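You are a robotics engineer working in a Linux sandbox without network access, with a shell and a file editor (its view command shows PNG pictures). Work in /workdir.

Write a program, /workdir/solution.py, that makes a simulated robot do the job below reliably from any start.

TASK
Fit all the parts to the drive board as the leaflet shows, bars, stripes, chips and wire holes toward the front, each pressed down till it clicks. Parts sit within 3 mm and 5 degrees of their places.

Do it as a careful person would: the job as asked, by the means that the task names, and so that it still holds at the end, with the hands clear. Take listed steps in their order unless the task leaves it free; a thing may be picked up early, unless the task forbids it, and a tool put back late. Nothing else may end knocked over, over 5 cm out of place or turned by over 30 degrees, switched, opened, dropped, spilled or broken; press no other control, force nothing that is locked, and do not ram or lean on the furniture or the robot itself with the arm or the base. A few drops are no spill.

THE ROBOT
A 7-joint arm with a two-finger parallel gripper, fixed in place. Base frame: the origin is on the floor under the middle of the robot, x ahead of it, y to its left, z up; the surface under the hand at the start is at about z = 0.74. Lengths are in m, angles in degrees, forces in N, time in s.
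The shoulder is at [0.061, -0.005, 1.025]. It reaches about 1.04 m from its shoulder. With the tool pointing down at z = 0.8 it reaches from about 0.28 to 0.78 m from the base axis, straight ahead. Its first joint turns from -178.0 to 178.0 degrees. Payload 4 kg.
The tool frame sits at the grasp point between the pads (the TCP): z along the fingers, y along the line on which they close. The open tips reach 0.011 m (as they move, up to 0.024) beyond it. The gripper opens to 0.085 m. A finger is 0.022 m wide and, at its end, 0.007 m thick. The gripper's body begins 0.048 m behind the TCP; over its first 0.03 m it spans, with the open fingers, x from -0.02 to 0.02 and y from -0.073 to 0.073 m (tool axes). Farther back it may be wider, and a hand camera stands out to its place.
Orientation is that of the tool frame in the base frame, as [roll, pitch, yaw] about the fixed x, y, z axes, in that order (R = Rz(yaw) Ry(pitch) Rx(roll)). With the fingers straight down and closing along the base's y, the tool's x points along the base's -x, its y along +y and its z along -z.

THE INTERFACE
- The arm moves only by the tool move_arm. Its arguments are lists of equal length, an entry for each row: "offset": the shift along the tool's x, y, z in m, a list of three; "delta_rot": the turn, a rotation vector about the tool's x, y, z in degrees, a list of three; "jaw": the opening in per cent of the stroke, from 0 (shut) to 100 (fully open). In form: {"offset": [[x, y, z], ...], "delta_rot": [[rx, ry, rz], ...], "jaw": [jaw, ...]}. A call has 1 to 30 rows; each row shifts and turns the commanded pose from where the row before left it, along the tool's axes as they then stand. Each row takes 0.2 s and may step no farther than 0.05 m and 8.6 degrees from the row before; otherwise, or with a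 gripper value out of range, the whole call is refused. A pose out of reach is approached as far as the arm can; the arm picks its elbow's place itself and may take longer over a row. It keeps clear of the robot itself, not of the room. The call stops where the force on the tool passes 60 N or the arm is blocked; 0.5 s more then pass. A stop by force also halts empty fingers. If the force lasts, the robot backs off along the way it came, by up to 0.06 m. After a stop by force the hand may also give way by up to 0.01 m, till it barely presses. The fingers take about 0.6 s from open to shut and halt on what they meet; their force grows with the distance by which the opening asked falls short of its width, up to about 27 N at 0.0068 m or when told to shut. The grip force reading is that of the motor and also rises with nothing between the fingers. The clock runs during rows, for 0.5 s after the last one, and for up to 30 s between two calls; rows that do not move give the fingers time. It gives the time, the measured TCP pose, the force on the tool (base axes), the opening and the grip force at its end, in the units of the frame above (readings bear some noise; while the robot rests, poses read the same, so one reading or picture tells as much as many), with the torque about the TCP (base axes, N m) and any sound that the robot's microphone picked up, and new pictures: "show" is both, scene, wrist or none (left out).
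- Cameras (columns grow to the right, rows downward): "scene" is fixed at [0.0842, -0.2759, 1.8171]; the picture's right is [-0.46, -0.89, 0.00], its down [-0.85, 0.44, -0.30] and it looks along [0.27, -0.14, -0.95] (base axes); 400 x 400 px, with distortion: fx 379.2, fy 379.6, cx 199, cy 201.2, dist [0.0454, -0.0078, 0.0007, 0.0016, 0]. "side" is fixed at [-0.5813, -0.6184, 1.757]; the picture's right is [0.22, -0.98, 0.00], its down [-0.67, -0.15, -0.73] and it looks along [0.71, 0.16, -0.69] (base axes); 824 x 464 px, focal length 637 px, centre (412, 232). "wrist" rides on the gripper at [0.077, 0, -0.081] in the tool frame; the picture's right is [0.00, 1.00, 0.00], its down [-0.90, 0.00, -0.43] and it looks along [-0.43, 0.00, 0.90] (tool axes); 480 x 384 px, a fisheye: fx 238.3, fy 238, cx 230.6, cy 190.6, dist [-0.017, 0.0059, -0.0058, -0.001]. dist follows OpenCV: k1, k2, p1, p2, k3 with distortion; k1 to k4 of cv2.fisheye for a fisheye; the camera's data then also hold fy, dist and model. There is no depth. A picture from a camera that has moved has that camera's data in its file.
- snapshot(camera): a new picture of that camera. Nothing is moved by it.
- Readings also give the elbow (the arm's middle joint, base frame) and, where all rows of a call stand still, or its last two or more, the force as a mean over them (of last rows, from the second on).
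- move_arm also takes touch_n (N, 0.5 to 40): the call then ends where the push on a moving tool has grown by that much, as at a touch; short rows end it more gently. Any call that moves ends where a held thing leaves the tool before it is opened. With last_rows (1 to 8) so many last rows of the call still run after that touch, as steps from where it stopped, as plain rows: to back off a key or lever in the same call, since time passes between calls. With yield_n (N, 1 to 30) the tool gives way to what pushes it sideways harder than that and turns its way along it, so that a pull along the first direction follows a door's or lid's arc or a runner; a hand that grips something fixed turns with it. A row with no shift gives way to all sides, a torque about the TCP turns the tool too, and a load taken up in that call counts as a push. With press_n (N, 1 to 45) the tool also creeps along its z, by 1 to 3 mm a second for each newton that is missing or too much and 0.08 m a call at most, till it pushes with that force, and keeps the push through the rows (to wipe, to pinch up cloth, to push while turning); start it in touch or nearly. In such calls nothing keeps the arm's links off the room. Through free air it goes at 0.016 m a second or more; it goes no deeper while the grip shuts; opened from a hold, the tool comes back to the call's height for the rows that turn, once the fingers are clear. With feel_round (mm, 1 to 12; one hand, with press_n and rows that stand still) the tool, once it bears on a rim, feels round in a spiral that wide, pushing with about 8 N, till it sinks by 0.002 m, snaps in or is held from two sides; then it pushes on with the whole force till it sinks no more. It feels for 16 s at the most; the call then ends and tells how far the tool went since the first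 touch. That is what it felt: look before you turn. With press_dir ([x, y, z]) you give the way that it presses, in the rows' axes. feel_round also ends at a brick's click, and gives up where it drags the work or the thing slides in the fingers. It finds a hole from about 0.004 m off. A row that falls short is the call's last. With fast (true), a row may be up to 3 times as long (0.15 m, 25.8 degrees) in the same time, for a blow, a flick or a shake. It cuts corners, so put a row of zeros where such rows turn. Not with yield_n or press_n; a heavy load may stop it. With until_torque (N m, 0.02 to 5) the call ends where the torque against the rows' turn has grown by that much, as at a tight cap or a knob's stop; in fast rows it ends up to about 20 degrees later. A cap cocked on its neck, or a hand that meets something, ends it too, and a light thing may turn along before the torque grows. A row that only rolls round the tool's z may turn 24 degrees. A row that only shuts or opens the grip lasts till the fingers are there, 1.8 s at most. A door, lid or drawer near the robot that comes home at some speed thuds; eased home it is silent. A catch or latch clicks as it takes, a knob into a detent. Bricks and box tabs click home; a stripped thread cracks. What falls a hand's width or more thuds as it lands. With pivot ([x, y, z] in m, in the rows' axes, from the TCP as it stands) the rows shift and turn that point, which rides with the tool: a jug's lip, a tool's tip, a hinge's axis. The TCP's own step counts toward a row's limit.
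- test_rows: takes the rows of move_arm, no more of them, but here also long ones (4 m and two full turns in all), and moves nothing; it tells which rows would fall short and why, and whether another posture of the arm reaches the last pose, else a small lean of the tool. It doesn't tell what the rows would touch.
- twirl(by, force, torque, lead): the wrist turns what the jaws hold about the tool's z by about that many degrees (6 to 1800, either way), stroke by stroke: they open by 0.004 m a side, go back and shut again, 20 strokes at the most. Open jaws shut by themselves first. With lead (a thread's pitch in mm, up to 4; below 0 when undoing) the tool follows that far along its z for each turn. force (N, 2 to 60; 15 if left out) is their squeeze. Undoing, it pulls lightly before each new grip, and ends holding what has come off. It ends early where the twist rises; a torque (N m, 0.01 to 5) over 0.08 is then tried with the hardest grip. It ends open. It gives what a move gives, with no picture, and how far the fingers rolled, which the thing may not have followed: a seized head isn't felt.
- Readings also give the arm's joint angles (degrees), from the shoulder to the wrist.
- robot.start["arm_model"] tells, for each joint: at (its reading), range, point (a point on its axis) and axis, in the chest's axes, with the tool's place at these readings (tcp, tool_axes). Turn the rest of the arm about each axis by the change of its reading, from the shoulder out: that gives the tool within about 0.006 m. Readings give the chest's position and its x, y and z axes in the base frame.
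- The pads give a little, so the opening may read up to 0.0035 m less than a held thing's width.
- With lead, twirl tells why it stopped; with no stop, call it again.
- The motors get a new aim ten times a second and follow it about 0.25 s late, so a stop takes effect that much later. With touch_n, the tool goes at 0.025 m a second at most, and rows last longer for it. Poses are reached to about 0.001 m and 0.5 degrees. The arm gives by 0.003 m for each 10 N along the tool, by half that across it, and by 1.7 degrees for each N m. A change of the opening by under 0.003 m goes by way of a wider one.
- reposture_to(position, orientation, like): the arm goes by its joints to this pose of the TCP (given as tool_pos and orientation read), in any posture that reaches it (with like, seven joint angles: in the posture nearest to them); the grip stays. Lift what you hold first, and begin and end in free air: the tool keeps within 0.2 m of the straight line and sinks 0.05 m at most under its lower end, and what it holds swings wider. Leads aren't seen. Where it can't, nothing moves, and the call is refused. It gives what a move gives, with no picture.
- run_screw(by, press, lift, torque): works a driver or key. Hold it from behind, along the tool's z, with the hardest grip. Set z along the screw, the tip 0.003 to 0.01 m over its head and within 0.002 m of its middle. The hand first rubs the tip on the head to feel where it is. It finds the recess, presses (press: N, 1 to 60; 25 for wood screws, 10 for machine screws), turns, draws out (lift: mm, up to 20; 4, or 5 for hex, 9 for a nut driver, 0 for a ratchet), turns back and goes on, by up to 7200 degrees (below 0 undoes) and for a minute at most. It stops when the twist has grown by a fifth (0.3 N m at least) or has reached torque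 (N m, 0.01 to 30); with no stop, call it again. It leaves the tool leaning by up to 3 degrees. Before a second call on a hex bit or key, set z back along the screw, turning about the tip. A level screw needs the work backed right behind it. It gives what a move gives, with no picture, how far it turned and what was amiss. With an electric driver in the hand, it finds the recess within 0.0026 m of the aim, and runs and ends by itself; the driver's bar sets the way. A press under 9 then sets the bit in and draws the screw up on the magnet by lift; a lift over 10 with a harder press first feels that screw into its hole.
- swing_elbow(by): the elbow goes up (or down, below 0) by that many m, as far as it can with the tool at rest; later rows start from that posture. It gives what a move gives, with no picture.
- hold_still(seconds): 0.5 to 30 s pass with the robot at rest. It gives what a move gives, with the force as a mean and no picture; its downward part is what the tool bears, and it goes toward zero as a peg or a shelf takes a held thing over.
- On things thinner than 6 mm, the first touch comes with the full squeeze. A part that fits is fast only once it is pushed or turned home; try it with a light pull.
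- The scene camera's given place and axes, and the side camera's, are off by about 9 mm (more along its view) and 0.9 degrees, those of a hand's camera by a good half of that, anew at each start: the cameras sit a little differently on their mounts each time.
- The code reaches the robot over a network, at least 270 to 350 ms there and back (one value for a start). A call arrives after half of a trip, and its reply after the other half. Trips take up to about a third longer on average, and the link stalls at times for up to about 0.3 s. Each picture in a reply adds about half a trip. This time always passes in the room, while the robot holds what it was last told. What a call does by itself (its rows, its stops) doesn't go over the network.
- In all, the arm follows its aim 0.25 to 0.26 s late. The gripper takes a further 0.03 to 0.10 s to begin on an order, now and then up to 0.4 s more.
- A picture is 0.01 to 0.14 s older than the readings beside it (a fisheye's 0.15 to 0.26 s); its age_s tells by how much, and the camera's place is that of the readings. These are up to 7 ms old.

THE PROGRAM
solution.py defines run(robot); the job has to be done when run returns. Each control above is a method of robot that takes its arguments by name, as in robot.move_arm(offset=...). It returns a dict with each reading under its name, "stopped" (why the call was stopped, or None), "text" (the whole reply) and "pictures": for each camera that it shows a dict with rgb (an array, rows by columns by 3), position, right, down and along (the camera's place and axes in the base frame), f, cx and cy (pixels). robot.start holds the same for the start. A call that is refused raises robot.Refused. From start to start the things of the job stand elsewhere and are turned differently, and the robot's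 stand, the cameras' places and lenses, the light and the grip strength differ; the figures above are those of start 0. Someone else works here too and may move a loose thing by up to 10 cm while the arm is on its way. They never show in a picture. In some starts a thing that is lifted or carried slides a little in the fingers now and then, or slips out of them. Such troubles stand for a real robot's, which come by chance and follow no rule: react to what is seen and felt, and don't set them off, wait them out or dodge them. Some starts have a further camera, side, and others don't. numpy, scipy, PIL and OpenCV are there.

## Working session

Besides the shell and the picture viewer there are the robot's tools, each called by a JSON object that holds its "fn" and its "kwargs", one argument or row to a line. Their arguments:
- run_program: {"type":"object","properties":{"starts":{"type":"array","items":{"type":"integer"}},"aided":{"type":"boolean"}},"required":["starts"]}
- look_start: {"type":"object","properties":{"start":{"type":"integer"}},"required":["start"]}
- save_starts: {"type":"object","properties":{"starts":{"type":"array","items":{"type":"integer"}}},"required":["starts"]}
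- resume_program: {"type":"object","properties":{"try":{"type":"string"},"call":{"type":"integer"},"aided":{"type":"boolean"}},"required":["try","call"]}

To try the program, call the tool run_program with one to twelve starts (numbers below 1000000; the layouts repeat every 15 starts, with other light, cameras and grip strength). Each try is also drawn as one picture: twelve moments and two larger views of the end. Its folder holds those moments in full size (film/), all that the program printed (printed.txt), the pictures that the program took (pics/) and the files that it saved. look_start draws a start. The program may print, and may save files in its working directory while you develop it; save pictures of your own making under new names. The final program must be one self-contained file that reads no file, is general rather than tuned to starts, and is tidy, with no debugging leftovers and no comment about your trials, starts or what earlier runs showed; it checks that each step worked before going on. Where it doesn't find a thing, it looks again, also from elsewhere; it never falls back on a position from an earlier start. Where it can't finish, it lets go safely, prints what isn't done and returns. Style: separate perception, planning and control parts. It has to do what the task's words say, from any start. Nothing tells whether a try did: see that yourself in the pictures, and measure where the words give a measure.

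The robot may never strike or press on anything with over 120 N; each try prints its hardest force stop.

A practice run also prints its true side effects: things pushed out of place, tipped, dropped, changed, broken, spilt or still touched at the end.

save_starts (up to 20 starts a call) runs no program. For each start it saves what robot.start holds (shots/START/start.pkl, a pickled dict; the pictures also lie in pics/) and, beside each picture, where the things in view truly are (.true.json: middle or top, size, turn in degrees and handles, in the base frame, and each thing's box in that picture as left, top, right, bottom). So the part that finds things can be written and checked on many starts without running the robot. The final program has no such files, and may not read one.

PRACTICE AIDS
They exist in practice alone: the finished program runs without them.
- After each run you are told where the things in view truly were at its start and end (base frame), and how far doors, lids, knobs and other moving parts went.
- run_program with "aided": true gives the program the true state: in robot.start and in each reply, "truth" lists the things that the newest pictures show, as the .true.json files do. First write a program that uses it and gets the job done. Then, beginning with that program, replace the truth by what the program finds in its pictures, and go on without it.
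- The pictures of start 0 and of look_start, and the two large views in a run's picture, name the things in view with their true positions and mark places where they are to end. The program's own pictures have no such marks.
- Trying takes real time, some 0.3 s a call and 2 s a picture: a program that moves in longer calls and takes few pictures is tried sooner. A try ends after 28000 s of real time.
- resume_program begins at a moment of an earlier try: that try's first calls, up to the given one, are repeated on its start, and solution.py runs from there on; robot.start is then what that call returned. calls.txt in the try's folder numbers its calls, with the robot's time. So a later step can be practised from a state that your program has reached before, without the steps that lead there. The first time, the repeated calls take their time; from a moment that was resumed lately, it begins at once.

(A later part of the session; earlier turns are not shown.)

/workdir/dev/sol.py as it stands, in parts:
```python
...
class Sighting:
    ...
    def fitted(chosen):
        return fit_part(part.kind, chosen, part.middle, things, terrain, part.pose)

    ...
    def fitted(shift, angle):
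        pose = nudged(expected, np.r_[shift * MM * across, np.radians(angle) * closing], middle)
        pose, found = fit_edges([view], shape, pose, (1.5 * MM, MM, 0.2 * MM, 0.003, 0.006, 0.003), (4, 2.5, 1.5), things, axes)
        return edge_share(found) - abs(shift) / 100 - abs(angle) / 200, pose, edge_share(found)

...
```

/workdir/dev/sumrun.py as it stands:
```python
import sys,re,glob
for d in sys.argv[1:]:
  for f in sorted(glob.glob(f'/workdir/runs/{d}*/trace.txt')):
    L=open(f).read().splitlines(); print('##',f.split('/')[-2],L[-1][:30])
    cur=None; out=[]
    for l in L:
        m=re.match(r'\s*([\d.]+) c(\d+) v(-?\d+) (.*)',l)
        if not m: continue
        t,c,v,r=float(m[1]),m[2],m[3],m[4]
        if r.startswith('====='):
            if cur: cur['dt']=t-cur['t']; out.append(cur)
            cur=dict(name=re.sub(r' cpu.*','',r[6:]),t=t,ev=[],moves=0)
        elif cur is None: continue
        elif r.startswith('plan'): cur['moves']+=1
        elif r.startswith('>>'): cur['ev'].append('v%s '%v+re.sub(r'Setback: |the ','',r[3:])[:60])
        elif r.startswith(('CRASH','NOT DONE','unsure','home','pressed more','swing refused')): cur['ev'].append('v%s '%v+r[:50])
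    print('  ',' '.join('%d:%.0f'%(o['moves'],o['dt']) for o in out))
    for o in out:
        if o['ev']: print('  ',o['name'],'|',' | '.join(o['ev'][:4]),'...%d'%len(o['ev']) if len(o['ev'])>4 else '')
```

{"fn": "run_program", "kwargs": {
  "starts": [16,17,18,19,20,21,22,25,27,29]
}}

```text
start 16: the program ran to its end; ended at 2389 s after 1295 calls; force stops 0; side effects: none; picture: runs/018_start16/film.png
truly, at the start (base frame, m): film capacitor middle [0.182, -0.505, 0.747], turned -85.0 degrees; film capacitor middle [0.486, -0.162, 0.747], turned -25.0 degrees; red fuse middle [0.354, -0.237, 0.744], turned 164.0 degrees; blue fuse middle [0.633, 0.021, 0.744], turned 97.0 degrees; orange fuse middle [0.223, -0.406, 0.744], turned 19.0 degrees; three-way connector middle [0.288, -0.262, 0.752], turned -136.0 degrees; two-way connector middle [0.379, -0.753, 0.752], turned 163.0 degrees; four-way connector middle [0.604, -0.289, 0.756], turned 56.0 degrees; cube relay middle [0.563, -0.253, 0.756], turned 8.0 degrees; cube relay middle [0.542, -0.481, 0.756], turned 53.0 degrees; cube relay middle [0.648, -0.368, 0.756], turned -179.0 degrees; red card middle [0.316, -0.598, 0.774], turned -134.0 degrees; purple card middle [0.674, -0.207, 0.774], turned -135.0 degrees; ring inductor middle [0.85, -0.218, 0.759], turned -45.0 degrees; power module middle [0.471, -0.199, 0.753], turned 138.0 degrees; round capacitor middle [0.724, -0.317, 0.764], turned 122.0 degrees
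truly, at the end (base frame, m): film capacitor middle [0.446, -0.414, 0.783], turned 45.0 degrees; film capacitor middle [0.414, -0.446, 0.783], turned 45.0 degrees; red fuse middle [0.408, -0.376, 0.784], turned -135.0 degrees; blue fuse middle [0.378, -0.406, 0.784], turned -135.0 degrees; orange fuse middle [0.348, -0.436, 0.784], turned 45.0 degrees; three-way connector middle [0.498, -0.286, 0.78], turned -135.0 degrees; two-way connector middle [0.471, -0.313, 0.78], turned -134.0 degrees; four-way connector middle [0.441, -0.342, 0.78], turned -135.0 degrees; cube relay middle [0.475, -0.379, 0.783], turned -135.0 degrees; cube relay middle [0.532, -0.322, 0.783], turned -135.0 degrees; cube relay middle [0.503, -0.351, 0.783], turned -135.0 degrees; red card middle [0.39, -0.486, 0.791], turned -136.0 degrees; purple card middle [0.369, -0.464, 0.791], turned 45.0 degrees; ring inductor middle [0.526, -0.407, 0.787], turned 45.0 degrees; power module middle [0.425, -0.513, 0.78], turned -135.0 degrees; round capacitor middle [0.491, -0.442, 0.791], turned -135.0 degrees
fitted 19

start 17: the program ran to its end; ended at 2244 s after 1130 calls; force stops 0; side effects: none; picture: runs/018_start17/film.png
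truly, at the start (base frame, m): film capacitor middle [0.357, -0.548, 0.75], turned 145.0 degrees; film capacitor middle [0.467, -0.201, 0.747], turned -101.0 degrees; red fuse middle [0.32, -0.726, 0.744], turned 117.0 degrees; blue fuse middle [0.521, -0.159, 0.744], turned 172.0 degrees; orange fuse middle [0.09, -0.545, 0.744], turned 61.0 degrees; three-way connector middle [0.338, -0.267, 0.752], turned 125.0 degrees; two-way connector middle [0.279, -0.411, 0.752], turned -140.0 degrees; four-way connector middle [0.377, -0.24, 0.752], turned -69.0 degrees; cube relay middle [0.423, -0.26, 0.756], turned 142.0 degrees; cube relay middle [0.318, -0.781, 0.756], turned 45.0 degrees; cube relay middle [0.783, -0.322, 0.751], turned 49.0 degrees; red card middle [0.319, -0.588, 0.774], turned -135.0 degrees; purple card middle [0.681, -0.224, 0.774], turned -133.0 degrees; ring inductor middle [0.728, -0.079, 0.759], turned 146.0 degrees; power module middle [0.592, -0.086, 0.753], turned -96.0 degrees; round capacitor middle [0.537, -0.216, 0.764], turned -43.0 degrees
truly, at the end (base frame, m): film capacitor middle [0.446, -0.414, 0.784], turned -135.0 degrees; film capacitor middle [0.414, -0.446, 0.783], turned 45.0 degrees; red fuse middle [0.407, -0.376, 0.784], turned -135.0 degrees; blue fuse middle [0.378, -0.406, 0.784], turned 45.0 degrees; orange fuse middle [0.348, -0.436, 0.784], turned 45.0 degrees; three-way connector middle [0.498, -0.286, 0.78], turned -135.0 degrees; two-way connector middle [0.471, -0.313, 0.78], turned -135.0 degrees; four-way connector middle [0.441, -0.343, 0.78], turned -135.0 degrees; cube relay middle [0.532, -0.322, 0.783], turned -135.0 degrees; cube relay middle [0.504, -0.351, 0.783], turned -135.0 degrees;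 cube relay middle [0.475, -0.379, 0.783], turned -135.0 degrees; red card middle [0.39, -0.486, 0.791], turned -135.0 degrees; purple card middle [0.369, -0.465, 0.791], turned -135.0 degrees; ring inductor middle [0.526, -0.407, 0.786], turned -135.0 degrees; power module middle [0.425, -0.513, 0.78], turned -135.0 degrees; round capacitor middle [0.491, -0.442, 0.791], turned -135.0 degrees
fitted 19

start 18: the program crashed; ended at 21 s after 12 calls; force stops 0; side effects: none; picture: runs/018_start18/film.png
truly, at the start (base frame, m): film capacitor middle [0.415, -0.255, 0.747], turned 34.0 degrees; film capacitor middle [0.588, -0.107, 0.747], turned -125.0 degrees; red fuse middle [0.153, -0.513, 0.744], turned 61.0 degrees; blue fuse middle [0.564, -0.003, 0.744], turned -170.0 degrees; orange fuse middle [0.425, -0.495, 0.744], turned -156.0 degrees; three-way connector middle [0.266, -0.697, 0.752], turned 40.0 degrees; two-way connector middle [0.363, -0.282, 0.752], turned -106.0 degrees; four-way connector middle [0.863, -0.303, 0.752], turned 171.0 degrees; cube relay middle [0.51, -0.183, 0.756], turned 36.0 degrees; cube relay middle [0.221, -0.429, 0.756], turned 23.0 degrees; cube relay middle [0.869, -0.087, 0.756], turned 147.0 degrees; red card middle [0.394, -0.542, 0.774], turned -138.0 degrees; purple card middle [0.75, -0.146, 0.774], turned -138.0 degrees; ring inductor middle [0.783, 0.003, 0.759], turned 82.0 degrees; power module middle [0.792, -0.192, 0.763], turned -138.0 degrees; round capacitor middle [0.667, -0.212, 0.764], turned -61.0 degrees
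truly, at the end (base frame, m): film capacitor middle [0.415, -0.255, 0.747], turned 34.0 degrees; film capacitor middle [0.588, -0.107, 0.747], turned -125.0 degrees; red fuse middle [0.153, -0.513, 0.744], turned 61.0 degrees; blue fuse middle [0.564, -0.003, 0.744], turned -170.0 degrees; orange fuse middle [0.425, -0.495, 0.744], turned -156.0 degrees; three-way connector middle [0.266, -0.697, 0.752], turned 40.0 degrees; two-way connector middle [0.363, -0.282, 0.752], turned -106.0 degrees; four-way connector middle [0.863, -0.303, 0.752], turned 171.0 degrees; cube relay middle [0.51, -0.183, 0.756], turned 36.0 degrees; cube relay middle [0.221, -0.429, 0.756], turned 23.0 degrees; cube relay middle [0.869, -0.087, 0.756], turned 147.0 degrees; red card middle [0.394, -0.542, 0.774], turned -138.0 degrees; purple card middle [0.75, -0.146, 0.774], turned -138.0 degrees; ring inductor middle [0.783, 0.003, 0.759], turned 82.0 degrees; power module middle [0.792, -0.192, 0.763], turned -138.0 degrees; round capacitor middle [0.667, -0.212, 0.764], turned -61.0 degrees
Traceback (most recent call last):
  File "solution.py", line 2685, in run
    job.survey()
    ~~~~~~~~~~^^
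  File "solution.py", line 2240, in survey
    views = self.find_board() + self.sweep(*SURVEYS[0])
            ~~~~~~~~~~~~~~~^^
  File "solution.py", line 2237, in find_board
    raise DeadEnd("the board is not to be found")
<run_path>.DeadEnd: the board is not to be found

start 19: the program ran to its end; ended at 1938 s after 992 calls; force stops 0; side effects: none; picture: runs/018_start19/film.png
truly, at the start (base frame, m): film capacitor middle [0.087, -0.621, 0.747], turned -135.0 degrees; film capacitor middle [0.583, -0.451, 0.747], turned -99.0 degrees; red fuse middle [0.444, -0.607, 0.744], turned 119.0 degrees; blue fuse middle [0.823, -0.382, 0.744], turned -179.0 degrees; orange fuse middle [0.142, -0.48, 0.744], turned -111.0 degrees; three-way connector middle [0.336, -0.362, 0.752], turned -135.0 degrees; two-way connector middle [0.535, -0.507, 0.752], turned 58.0 degrees; four-way connector middle [0.31, -0.327, 0.752], turned -42.0 degrees; cube relay middle [0.523, -0.117, 0.756], turned -9.0 degrees; cube relay middle [0.367, -0.731, 0.751], turned 87.0 degrees; cube relay middle [0.738, -0.165, 0.756], turned -142.0 degrees; red card middle [0.284, -0.623, 0.774], turned -135.0 degrees; purple card middle [0.639, -0.243, 0.774], turned -135.0 degrees; ring inductor middle [0.506, -0.181, 0.759], turned -40.0 degrees; power module middle [0.519, -0.277, 0.753], turned -135.0 degrees; round capacitor middle [0.706, -0.351, 0.764], turned 90.0 degrees
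truly, at the end (base frame, m): film capacitor middle [0.379, -0.481, 0.783], turned -135.0 degrees; film capacitor middle [0.411, -0.449, 0.784], turned -135.0 degrees; red fuse middle [0.372, -0.412, 0.784], turned -135.0 degrees; blue fuse middle [0.342, -0.441, 0.784], turned 45.0 degrees; orange fuse middle [0.312, -0.471, 0.784], turned -135.0 degrees; three-way connector middle [0.462, -0.321, 0.78], turned -135.0 degrees; two-way connector middle [0.435, -0.348, 0.78], turned -134.0 degrees; four-way connector middle [0.406, -0.377, 0.78], turned -135.0 degrees; cube relay middle [0.496, -0.358, 0.783], turned -135.0 degrees; cube relay middle [0.44, -0.414, 0.783], turned -135.0 degrees; cube relay middle [0.468, -0.386, 0.783], turned -135.0 degrees; red card middle [0.355, -0.522, 0.791], turned -135.0 degrees; purple card middle [0.333, -0.5, 0.791], turned -135.0 degrees; ring inductor middle [0.491, -0.443, 0.786], turned 45.0 degrees; power module middle [0.39, -0.548, 0.78], turned -135.0 degrees; round capacitor middle [0.456, -0.477, 0.791], turned -135.0 degrees
fitted 19

start 20: the program ran to its end; ended at 2036 s after 1108 calls; force stops 0; side effects: none; picture: runs/018_start20/film.png
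truly, at the start (base frame, m): film capacitor middle [0.336, -0.533, 0.751], turned 88.0 degrees; film capacitor middle [0.5, -0.199, 0.755], turned 31.0 degrees; red fuse middle [0.427, -0.578, 0.747], turned 51.0 degrees; blue fuse middle [0.409, -0.249, 0.744], turned 170.0 degrees; orange fuse middle [0.376, -0.774, 0.744], turned 36.0 degrees; three-way connector middle [0.135, -0.502, 0.752], turned -119.0 degrees; two-way connector middle [0.26, -0.403, 0.752], turned -146.0 degrees; four-way connector middle [0.366, -0.285, 0.752], turned -156.0 degrees; cube relay middle [0.502, -0.153, 0.756], turned -119.0 degrees; cube relay middle [0.504, -0.542, 0.751], turned -152.0 degrees; cube relay middle [0.588, -0.282, 0.751], turned -31.0 degrees; red card middle [0.319, -0.588, 0.774], turned -135.0 degrees; purple card middle [0.674, -0.207, 0.774], turned -135.0 degrees; ring inductor middle [0.462, -0.189, 0.759], turned -150.0 degrees; power module middle [0.576, -0.091, 0.753], turned -151.0 degrees; round capacitor middle [0.71, -0.081, 0.764], turned 137.0 degrees
truly, at the end (base frame, m): film capacitor middle [0.414, -0.446, 0.783], turned 45.0 degrees; film capacitor middle [0.445, -0.414, 0.783], turned -135.0 degrees; red fuse middle [0.407, -0.376, 0.784], turned -135.0 degrees; blue fuse middle [0.378, -0.406, 0.784], turned -135.0 degrees; orange fuse middle [0.348, -0.436, 0.784], turned 45.0 degrees; three-way connector middle [0.498, -0.286, 0.78], turned -135.0 degrees; two-way connector middle [0.471, -0.312, 0.78], turned -134.0 degrees; four-way connector middle [0.441, -0.342, 0.78], turned -135.0 degrees; cube relay middle [0.531, -0.322, 0.783], turned -135.0 degrees; cube relay middle [0.475, -0.379, 0.783], turned -135.0 degrees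; cube relay middle [0.504, -0.351, 0.783], turned -135.0 degrees; red card middle [0.391, -0.487, 0.791], turned -134.0 degrees; purple card middle [0.368, -0.465, 0.791], turned -135.0 degrees; ring inductor middle [0.526, -0.407, 0.786], turned 45.0 degrees; power module middle [0.425, -0.513, 0.78], turned -135.0 degrees; round capacitor middle [0.491, -0.442, 0.791], turned -135.0 degrees
fitted 19

start 21: the program ran to its end; ended at 2082 s after 1179 calls; force stops 0; side effects: none; picture: runs/018_start21/film.png
truly, at the start (base frame, m): film capacitor middle [0.42, -0.495, 0.756], turned 107.0 degrees; film capacitor middle [0.683, 0.006, 0.747], turned 99.0 degrees; red fuse middle [0.435, -0.75, 0.744], turned -171.0 degrees; blue fuse middle [0.926, -0.264, 0.744], turned 121.0 degrees; orange fuse middle [0.466, -0.253, 0.751], turned 146.0 degrees; three-way connector middle [0.229, -0.385, 0.752], turned 1.0 degrees; two-way connector middle [0.394, -0.45, 0.752], turned 45.0 degrees; four-way connector middle [0.42, -0.237, 0.752], turned -163.0 degrees; cube relay middle [0.545, -0.11, 0.756], turned -44.0 degrees; cube relay middle [0.399, -0.69, 0.756], turned -145.0 degrees; cube relay middle [0.643, -0.036, 0.756], turned 158.0 degrees; red card middle [0.379, -0.526, 0.774], turned -135.0 degrees; purple card middle [0.739, -0.128, 0.774], turned -135.0 degrees; ring inductor middle [0.624, -0.444, 0.749], turned -88.0 degrees; power module middle [0.844, -0.051, 0.753], turned -4.0 degrees; round capacitor middle [0.723, -0.284, 0.764], turned -60.0 degrees
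truly, at the end (base frame, m): film capacitor middle [0.517, -0.343, 0.783], turned 45.0 degrees; film capacitor middle [0.485, -0.375, 0.783], turned 45.0 degrees; red fuse middle [0.478, -0.305, 0.784], turned -135.0 degrees; blue fuse middle [0.448, -0.335, 0.784], turned -135.0 degrees; orange fuse middle [0.419, -0.365, 0.784], turned -135.0 degrees; three-way connector middle [0.569, -0.215, 0.78], turned -135.0 degrees; two-way connector middle [0.542, -0.242, 0.78], turned -135.0 degrees; four-way connector middle [0.512, -0.271, 0.78], turned -135.0 degrees; cube relay middle [0.574, -0.28, 0.783], turned -135.0 degrees; cube relay middle [0.546, -0.308, 0.783], turned -135.0 degrees; cube relay middle [0.602, -0.252, 0.783], turned -135.0 degrees; red card middle [0.461, -0.416, 0.791], turned -135.0 degrees; purple card middle [0.439, -0.394, 0.791], turned -135.0 degrees; ring inductor middle [0.597, -0.337, 0.786], turned -135.0 degrees; power module middle [0.496, -0.442, 0.78], turned -135.0 degrees; round capacitor middle [0.532, -0.402, 0.791], turned -136.0 degrees
fitted 19

start 22: the program ran to its end; ended at 1938 s after 1050 calls; force stops 0; side effects: none; picture: runs/018_start22/film.png
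truly, at the start (base frame, m): film capacitor middle [0.556, -0.28, 0.747], turned 75.0 degrees; film capacitor middle [0.692, 0.269, 0.747], turned -110.0 degrees; red fuse middle [0.659, 0.027, 0.747], turned 90.0 degrees; blue fuse middle [0.361, 0.53, 0.744], turned 139.0 degrees; orange fuse middle [0.325, -0.141, 0.744], turned -133.0 degrees; three-way connector middle [0.395, 0.071, 0.752], turned -40.0 degrees; two-way connector middle [0.44, 0.181, 0.752], turned 89.0 degrees; four-way connector middle [0.592, 0.587, 0.752], turned 62.0 degrees; cube relay middle [0.444, 0.325, 0.751], turned 138.0 degrees; cube relay middle [0.443, -0.123, 0.756], turned -134.0 degrees; cube relay middle [0.735, 0.389, 0.756], turned 85.0 degrees; red card middle [0.599, -0.084, 0.774], turned -88.0 degrees; purple card middle [0.573, 0.43, 0.774], turned -90.0 degrees; ring inductor middle [0.523, 0.58, 0.759], turned -58.0 degrees; power module middle [0.444, 0.39, 0.753], turned -12.0 degrees; round capacitor middle [0.652, 0.551, 0.764], turned 51.0 degrees
truly, at the end (base frame, m): film capacitor middle [0.558, 0.078, 0.783], turned 90.0 degrees; film capacitor middle [0.558, 0.123, 0.783], turned 90.0 degrees; red fuse middle [0.504, 0.122, 0.784], turned -90.0 degrees; blue fuse middle [0.504, 0.081, 0.784], turned -90.0 degrees; orange fuse middle [0.504, 0.038, 0.784], turned -90.0 degrees; three-way connector middle [0.504, 0.25, 0.78], turned -90.0 degrees; two-way connector middle [0.504, 0.212, 0.78], turned -90.0 degrees; four-way connector middle [0.504, 0.17, 0.78], turned -90.0 degrees; cube relay middle [0.554, 0.168, 0.783], turned -90.0 degrees; cube relay middle [0.554, 0.248, 0.783], turned -90.0 degrees; cube relay middle [0.554, 0.208, 0.783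], turned -90.0 degrees; red card middle [0.57, 0.032, 0.791], turned -90.0 degrees; purple card middle [0.539, 0.032, 0.791], turned -90.0 degrees; ring inductor middle [0.61, 0.184, 0.786], turned 90.0 degrees; power module middle [0.613, 0.038, 0.78], turned -90.0 degrees; round capacitor middle [0.61, 0.092, 0.791], turned -90.0 degrees
fitted 19

start 25: the program ran to its end; ended at 2260 s after 1238 calls; force stops 0; side effects: none; picture: runs/018_start25/film.png
truly, at the start (base frame, m): film capacitor middle [0.284, -0.423, 0.75], turned 45.0 degrees; film capacitor middle [0.652, -0.047, 0.747], turned 142.0 degrees; red fuse middle [0.372, -0.569, 0.744], turned 154.0 degrees; blue fuse middle [0.681, 0.025, 0.744], turned -35.0 degrees; orange fuse middle [0.26, -0.319, 0.744], turned 99.0 degrees; three-way connector middle [0.436, -0.61, 0.752], turned -106.0 degrees; two-way connector middle [0.205, -0.472, 0.752], turned 51.0 degrees; four-way connector middle [0.575, -0.099, 0.752], turned -99.0 degrees; cube relay middle [0.58, -0.438, 0.756], turned -157.0 degrees; cube relay middle [0.18, -0.691, 0.756], turned 120.0 degrees; cube relay middle [0.48, -0.158, 0.756], turned -32.0 degrees; red card middle [0.319, -0.588, 0.774], turned -135.0 degrees; purple card middle [0.654, -0.215, 0.774], turned -138.0 degrees; ring inductor middle [0.527, -0.236, 0.768], turned -129.0 degrees; power module middle [0.422, -0.251, 0.753], turned 45.0 degrees; round capacitor middle [0.809, -0.18, 0.764], turned -34.0 degrees
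truly, at the end (base frame, m): film capacitor middle [0.446, -0.413, 0.784], turned 45.0 degrees; film capacitor middle [0.414, -0.446, 0.783], turned 45.0 degrees; red fuse middle [0.532, 0.098, 0.744], turned -176.0 degrees; blue fuse middle [0.377, -0.406, 0.784], turned 45.0 degrees; orange fuse middle [0.348, -0.436, 0.784], turned 45.0 degrees; three-way connector middle [0.498, -0.285, 0.78], turned -135.0 degrees; two-way connector middle [0.471, -0.312, 0.78], turned -135.0 degrees; four-way connector middle [0.441, -0.342, 0.78], turned -135.0 degrees; cube relay middle [0.504, -0.351, 0.783], turned -135.0 degrees; cube relay middle [0.475, -0.379, 0.783], turned -135.0 degrees; cube relay middle [0.532, -0.323, 0.783], turned -135.0 degrees; red card middle [0.391, -0.486, 0.791], turned -135.0 degrees; purple card middle [0.369, -0.464, 0.791], turned -135.0 degrees; ring inductor middle [0.526, -0.407, 0.786], turned 45.0 degrees; power module middle [0.425, -0.513, 0.78], turned -135.0 degrees; round capacitor middle [0.491, -0.442, 0.791], turned -135.0 degrees
fitted 18

start 27: the program ran to its end; ended at 3429 s after 1861 calls; force stops 0; side effects: none; picture: runs/018_start27/film.png
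truly, at the start (base frame, m): film capacitor middle [0.54, -0.359, 0.747], turned -3.0 degrees; film capacitor middle [0.454, 0.498, 0.747], turned 72.0 degrees; red fuse middle [0.443, -0.051, 0.744], turned 90.0 degrees; blue fuse middle [0.379, 0.376, 0.744], turned 82.0 degrees; orange fuse middle [0.397, 0.055, 0.744], turned -63.0 degrees; three-way connector middle [0.683, -0.005, 0.747], turned -82.0 degrees; two-way connector middle [0.689, 0.054, 0.752], turned -131.0 degrees; four-way connector middle [0.385, 0.289, 0.752], turned 143.0 degrees; cube relay middle [0.505, 0.499, 0.756], turned 95.0 degrees; cube relay middle [0.657, -0.348, 0.751], turned 125.0 degrees; cube relay middle [0.582, 0.512, 0.756], turned -116.0 degrees; red card middle [0.605, -0.144, 0.774], turned -90.0 degrees; purple card middle [0.573, 0.38, 0.774], turned -90.0 degrees; ring inductor middle [0.406, 0.121, 0.759], turned 125.0 degrees; power module middle [0.558, 0.273, 0.753], turned 180.0 degrees; round capacitor middle [0.694, 0.516, 0.764], turned -22.0 degrees
truly, at the end (base frame, m): film capacitor middle [0.558, 0.029, 0.783], turned 90.0 degrees; film capacitor middle [0.558, 0.072, 0.783], turned -90.0 degrees; red fuse middle [0.504, 0.072, 0.784], turned -90.0 degrees; blue fuse middle [0.504, 0.03, 0.784], turned -90.0 degrees; orange fuse middle [0.504, -0.011, 0.784], turned -90.0 degrees; three-way connector middle [0.504, 0.2, 0.78], turned -90.0 degrees; two-way connector middle [0.504, 0.162, 0.78], turned -90.0 degrees; four-way connector middle [0.504, 0.12, 0.78], turned -90.0 degrees; cube relay middle [0.554, 0.198, 0.783], turned -90.0 degrees; cube relay middle [0.554, 0.118, 0.783], turned -90.0 degrees; cube relay middle [0.554, 0.158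, 0.783], turned -90.0 degrees; red card middle [0.571, -0.018, 0.791], turned -89.0 degrees; purple card middle [0.54, -0.018, 0.791], turned -90.0 degrees; ring inductor middle [0.61, 0.134, 0.786], turned 90.0 degrees; power module middle [0.613, -0.012, 0.78], turned -90.0 degrees; round capacitor middle [0.61, 0.042, 0.791], turned -89.0 degrees
fitted 19

start 29: the program ran to its end; ended at 2156 s after 1091 calls; force stops 0; side effects: none; picture: runs/018_start29/film.png
truly, at the start (base frame, m): film capacitor middle [0.725, 0.037, 0.747], turned 88.0 degrees; film capacitor middle [0.762, 0.383, 0.747], turned 80.0 degrees; red fuse middle [0.373, -0.059, 0.744], turned -49.0 degrees; blue fuse middle [0.706, 0.29, 0.751], turned 51.0 degrees; orange fuse middle [0.507, 0.024, 0.747], turned -90.0 degrees; three-way connector middle [0.46, 0.063, 0.752], turned 24.0 degrees; two-way connector middle [0.75, -0.01, 0.752], turned 157.0 degrees; four-way connector middle [0.488, 0.232, 0.747], turned 69.0 degrees; cube relay middle [0.482, 0.155, 0.756], turned 53.0 degrees; cube relay middle [0.489, -0.053, 0.751], turned 61.0 degrees; cube relay middle [0.64, 0.54, 0.756], turned 83.0 degrees; red card middle [0.646, -0.067, 0.774], turned -89.0 degrees; purple card middle [0.623, 0.43, 0.774], turned -90.0 degrees; ring inductor middle [0.668, 0.318, 0.755], turned 71.0 degrees; power module middle [0.469, 0.491, 0.753], turned -50.0 degrees; round capacitor middle [0.588, 0.313, 0.764], turned -101.0 degrees
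truly, at the end (base frame, m): film capacitor middle [0.608, 0.123, 0.784], turned -90.0 degrees; film capacitor middle [0.608, 0.078, 0.783], turned 90.0 degrees; red fuse middle [0.554, 0.122, 0.784], turned -90.0 degrees; blue fuse middle [0.554, 0.08, 0.784], turned -90.0 degrees; orange fuse middle [0.554, 0.038, 0.784], turned -90.0 degrees; three-way connector middle [0.554, 0.25, 0.78], turned -90.0 degrees; two-way connector middle [0.554, 0.213, 0.78], turned -90.0 degrees; four-way connector middle [0.554, 0.17, 0.78], turned -91.0 degrees; cube relay middle [0.604, 0.249, 0.783], turned -90.0 degrees; cube relay middle [0.604, 0.168, 0.783], turned -90.0 degrees; cube relay middle [0.604, 0.208, 0.783], turned -90.0 degrees; red card middle [0.62, 0.031, 0.792], turned -90.0 degrees; purple card middle [0.589, 0.032, 0.791], turned -90.0 degrees; ring inductor middle [0.66, 0.184, 0.786], turned 90.0 degrees; power module middle [0.663, 0.038, 0.78], turned -90.0 degrees; round capacitor middle [0.66, 0.092, 0.791], turned -90.0 degrees
fitted 19
```

```bash
cd /workdir
python3 dev/sumrun.py 018_ 2>&1 | cut -c1-420; cat runs/018_start18/trace.txt | cut -c1-200; grep -h "===== 18" runs/018_*/trace.txt | cut -c1-80
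```

```text
## 018_start16 2367.5 c1280 v205 ===== end
   1:86 1:61 1:78 11:589 2:116 1:68 1:89 1:74 1:65 1:67 1:79 1:78 1:150 1:61 1:69 1:64 1:82 1:73 5:323
   3 blue fuse | v37 blue fuse has not clicked. | v43 blue fuse lies otherwise than it seemed. | v49 blue fuse lies otherwise than it seemed. | v55 blue fuse lies otherwise than it seemed. ...8
   18 transformer | v193 transformer does not go into its socket. | v196 transformer lies otherwise than it seemed. | v199 transformer lies otherwise than it seemed. 
## 018_start17 2222.1 c1115 v167 ===== end
   1:107 2:122 2:136 1:63 2:141 1:75 1:76 1:72 1:78 2:155 3:226 1:79 1:79 1:76 1:60 2:176 1:85 3:256 1:67
   4 orange fuse | v48 orange fuse has slid too far in fingers. 
## 018_start18   21.1 c12 v2 board [1338.1  3
   
## 018_start19 1913.8 c977 v146 ===== end
   2:146 2:126 2:136 2:121 1:75 1:90 2:139 1:68 1:78 1:77 3:203 1:63 1:66 1:62 1:60 1:65 1:72 1:98 1:72
   6 2-way connector | v66 2-way connector lies otherwise than it seemed. 
## 018_start20 2014.1 c1093 v165 ===== end
   2:163 3:200 4:178 2:120 2:117 1:81 1:69 1:64 1:64 1:169 2:156 1:86 1:66 1:63 1:63 1:64 1:64 1:67 1:69
   0 film capacitor | v20 film capacitor slipped out of fingers. 
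   1 film capacitor | v32 film capacitor slipped out of fingers. 
   2 red fuse | v46 red fuse lies otherwise than it seemed. | v49 red fuse lies otherwise than it seemed. 
   9 relay | v106 relay has not clicked. | v109 home [ 4.  -3.1  0.1] [ 0.5 -0.1  9.8] True 
## 018_start21 2060.8 c1164 v175 ===== end
   2:146 2:118 2:107 2:117 2:126 1:62 5:294 1:63 1:58 1:66 1:74 1:56 1:115 2:140 1:67 2:149 1:63 1:62 1:75
   6 2-way connector | v72 2-way connector slipped out of fingers. | v79 a finger touched something on way to 2-way connector. | v85 a finger touched something on way to 2-way connector. 
   13 ring inductor | v139 something lies where ring inductor was to be put down. 
   15 heat sink | v154 heat sink has not clicked. 
## 018_start22 1917.8 c1035 v159 ===== end
   3:215 2:128 2:134 2:119 2:111 1:56 1:64 1:65 1:62 2:153 3:190 1:58 1:77 1:68 1:61 1:61 1:65 1:75 1:63
   0 film capacitor | v17 film capacitor lies otherwise than it seemed. | v22 film capacitor is not where it was. 
   9 relay | v96 relay has slid too far in fingers. 
   10 relay | v107 relay lies otherwise than it seemed. 
## 018_start25 2238.3 c1223 v205 ===== end
   1:101 4:200 14:625 1:65 1:77 1:82 1:90 1:59 1:60 1:81 1:71 1:82 1:69 1:58 1:58 1:61 1:85 2:144 1:76
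   1 film capacitor | v22 arm finds no way to its goal. | v24 arm finds no way to its goal. 
   2 red fuse | v40 a finger touched something on way to red fuse. | v46 a finger touched something on way to red fuse. | v52 a finger touched something on way to red fuse. | v59 red fuse lies otherwise than it seemed. ...14
## 018_start27 3407.7 c1846 v248 ===== end
   2:146 14:1324 2:112 2:117 2:112 3:196 1:85 1:67 1:76 1:78 2:131 3:118 1:74 1:56 1:62 3:330 1:86 1:73 1:69
   1 film capacitor | v31 film capacitor has not clicked. | v33 home [ 0.8 -0.6 -6.7] [-1.4 -0.4  8.6] False | v39 film capacitor has not clicked. | v41 home [3.5 0.1 3.8] [-0.8 -0.  14.7] False ...17
   5 3-way connector | v138 3-way connector slipped out of fingers. 
   11 red card | v186 arm was stopped on its way (stopped in row 11: held thing le | v189 red card lies otherwise than it seemed. 
   15 heat sink | v217 heat sink slipped out of fingers. | v221 heat sink is not where it was. | v227 heat sink does not go into its socket. 
## 018_start29 2132.6 c1076 v158 ===== end
   1:95 2:151 2:125 4:264 2:121 1:68 1:87 1:66 1:88 1:72 2:165 1:144 1:76 2:128 1:84 1:68 1:74 1:67 1:92
   3 blue fuse | v48 blue fuse has slid too far in fingers. 
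  10.2 c4 v0 board [1104.1  121.9  740. ] 33.11 [0.1 2.7 5.5] [-0.4  1.  -0.5] 0.06
  15.2 c8 v1 board [1245.4  251.6  740. ] 52.94 [0.7 3.  1.4] [ 0.6  0.5 -0.6] 0.05
  21.1 c12 v2 board [1338.1  355.5  740. ] 40.45 [-1.1  8.7  8.2] [ 1.2  2.4 -1.1] 0.07
2044.5 c1112 v183 ===== 18 transformer cpu 195 rss 280
2155.0 c1081 v162 ===== 18 transformer cpu 311 rss 390
1841.3 c944 v141 ===== 18 transformer cpu 190 rss 282
1945.3 c1055 v159 ===== 18 transformer cpu 194 rss 283
1985.8 c1125 v169 ===== 18 transformer cpu 204 rss 284
1854.4 c1002 v154 ===== 18 transformer cpu 208 rss 293
2162.4 c1188 v200 ===== 18 transformer cpu 224 rss 384
3338.4 c1812 v243 ===== 18 transformer cpu 236 rss 292
2040.6 c1037 v152 ===== 18 transformer cpu 221 rss 298
```

```bash
cd /workdir; ls; ls dev dev/src; wc -l dev/src/*
```

```text
dev
pics
runs
shots
solution.py
start0
v
dev:
a1.py
ba0.py
ba1.py
ba2.py
base.py
build.sh
c1.py
c2.py
c3.py
camu.py
crop.py
d.py
devlib.py
ed.py
ex1.py
fitc.py
gt.py
h1.py
h2.py
k1.py
k2.py
k3.py
k4.py
k5.py
m1.py
m2.py
m3.py
m4.py
m5.py
m6.py
m7.py
meas.py
mk.sh
mont.py
p1.py
p2.py
pl.py
px.py
q1.py
q2.py
q3.py
q4.py
q5.py
s2.py
sol.py
src
sumrun.py
t1.py
t10.py
t11.py
t12.py
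t2.py
t3.py
t4.py
t5.py
t6.py
t7.out
t7.py
t8.py
t9.py
v1.py
v2.py
x1.py
x2.py
x3.py
x4.py
x5.py

dev/src:
00_head.py
10_geometry.py
20_catalogue.py
30_views.py
35_board.py
40_colour.py
45_furniture.py
50_parts.py
55_scene.py
60_kinematics.py
70_grasps.py
75_routes.py
80_arm.py
85_job.py
    21 dev/src/00_head.py
   245 dev/src/10_geometry.py
   219 dev/src/20_catalogue.py
   149 dev/src/30_views.py
   119 dev/src/35_board.py
   106 dev/src/40_colour.py
   128 dev/src/45_furniture.py
   423 dev/src/50_parts.py
    58 dev/src/55_scene.py
   109 dev/src/60_kinematics.py
   308 dev/src/70_grasps.py
    53 dev/src/75_routes.py
   155 dev/src/80_arm.py
   519 dev/src/85_job.py
  2612 total
```

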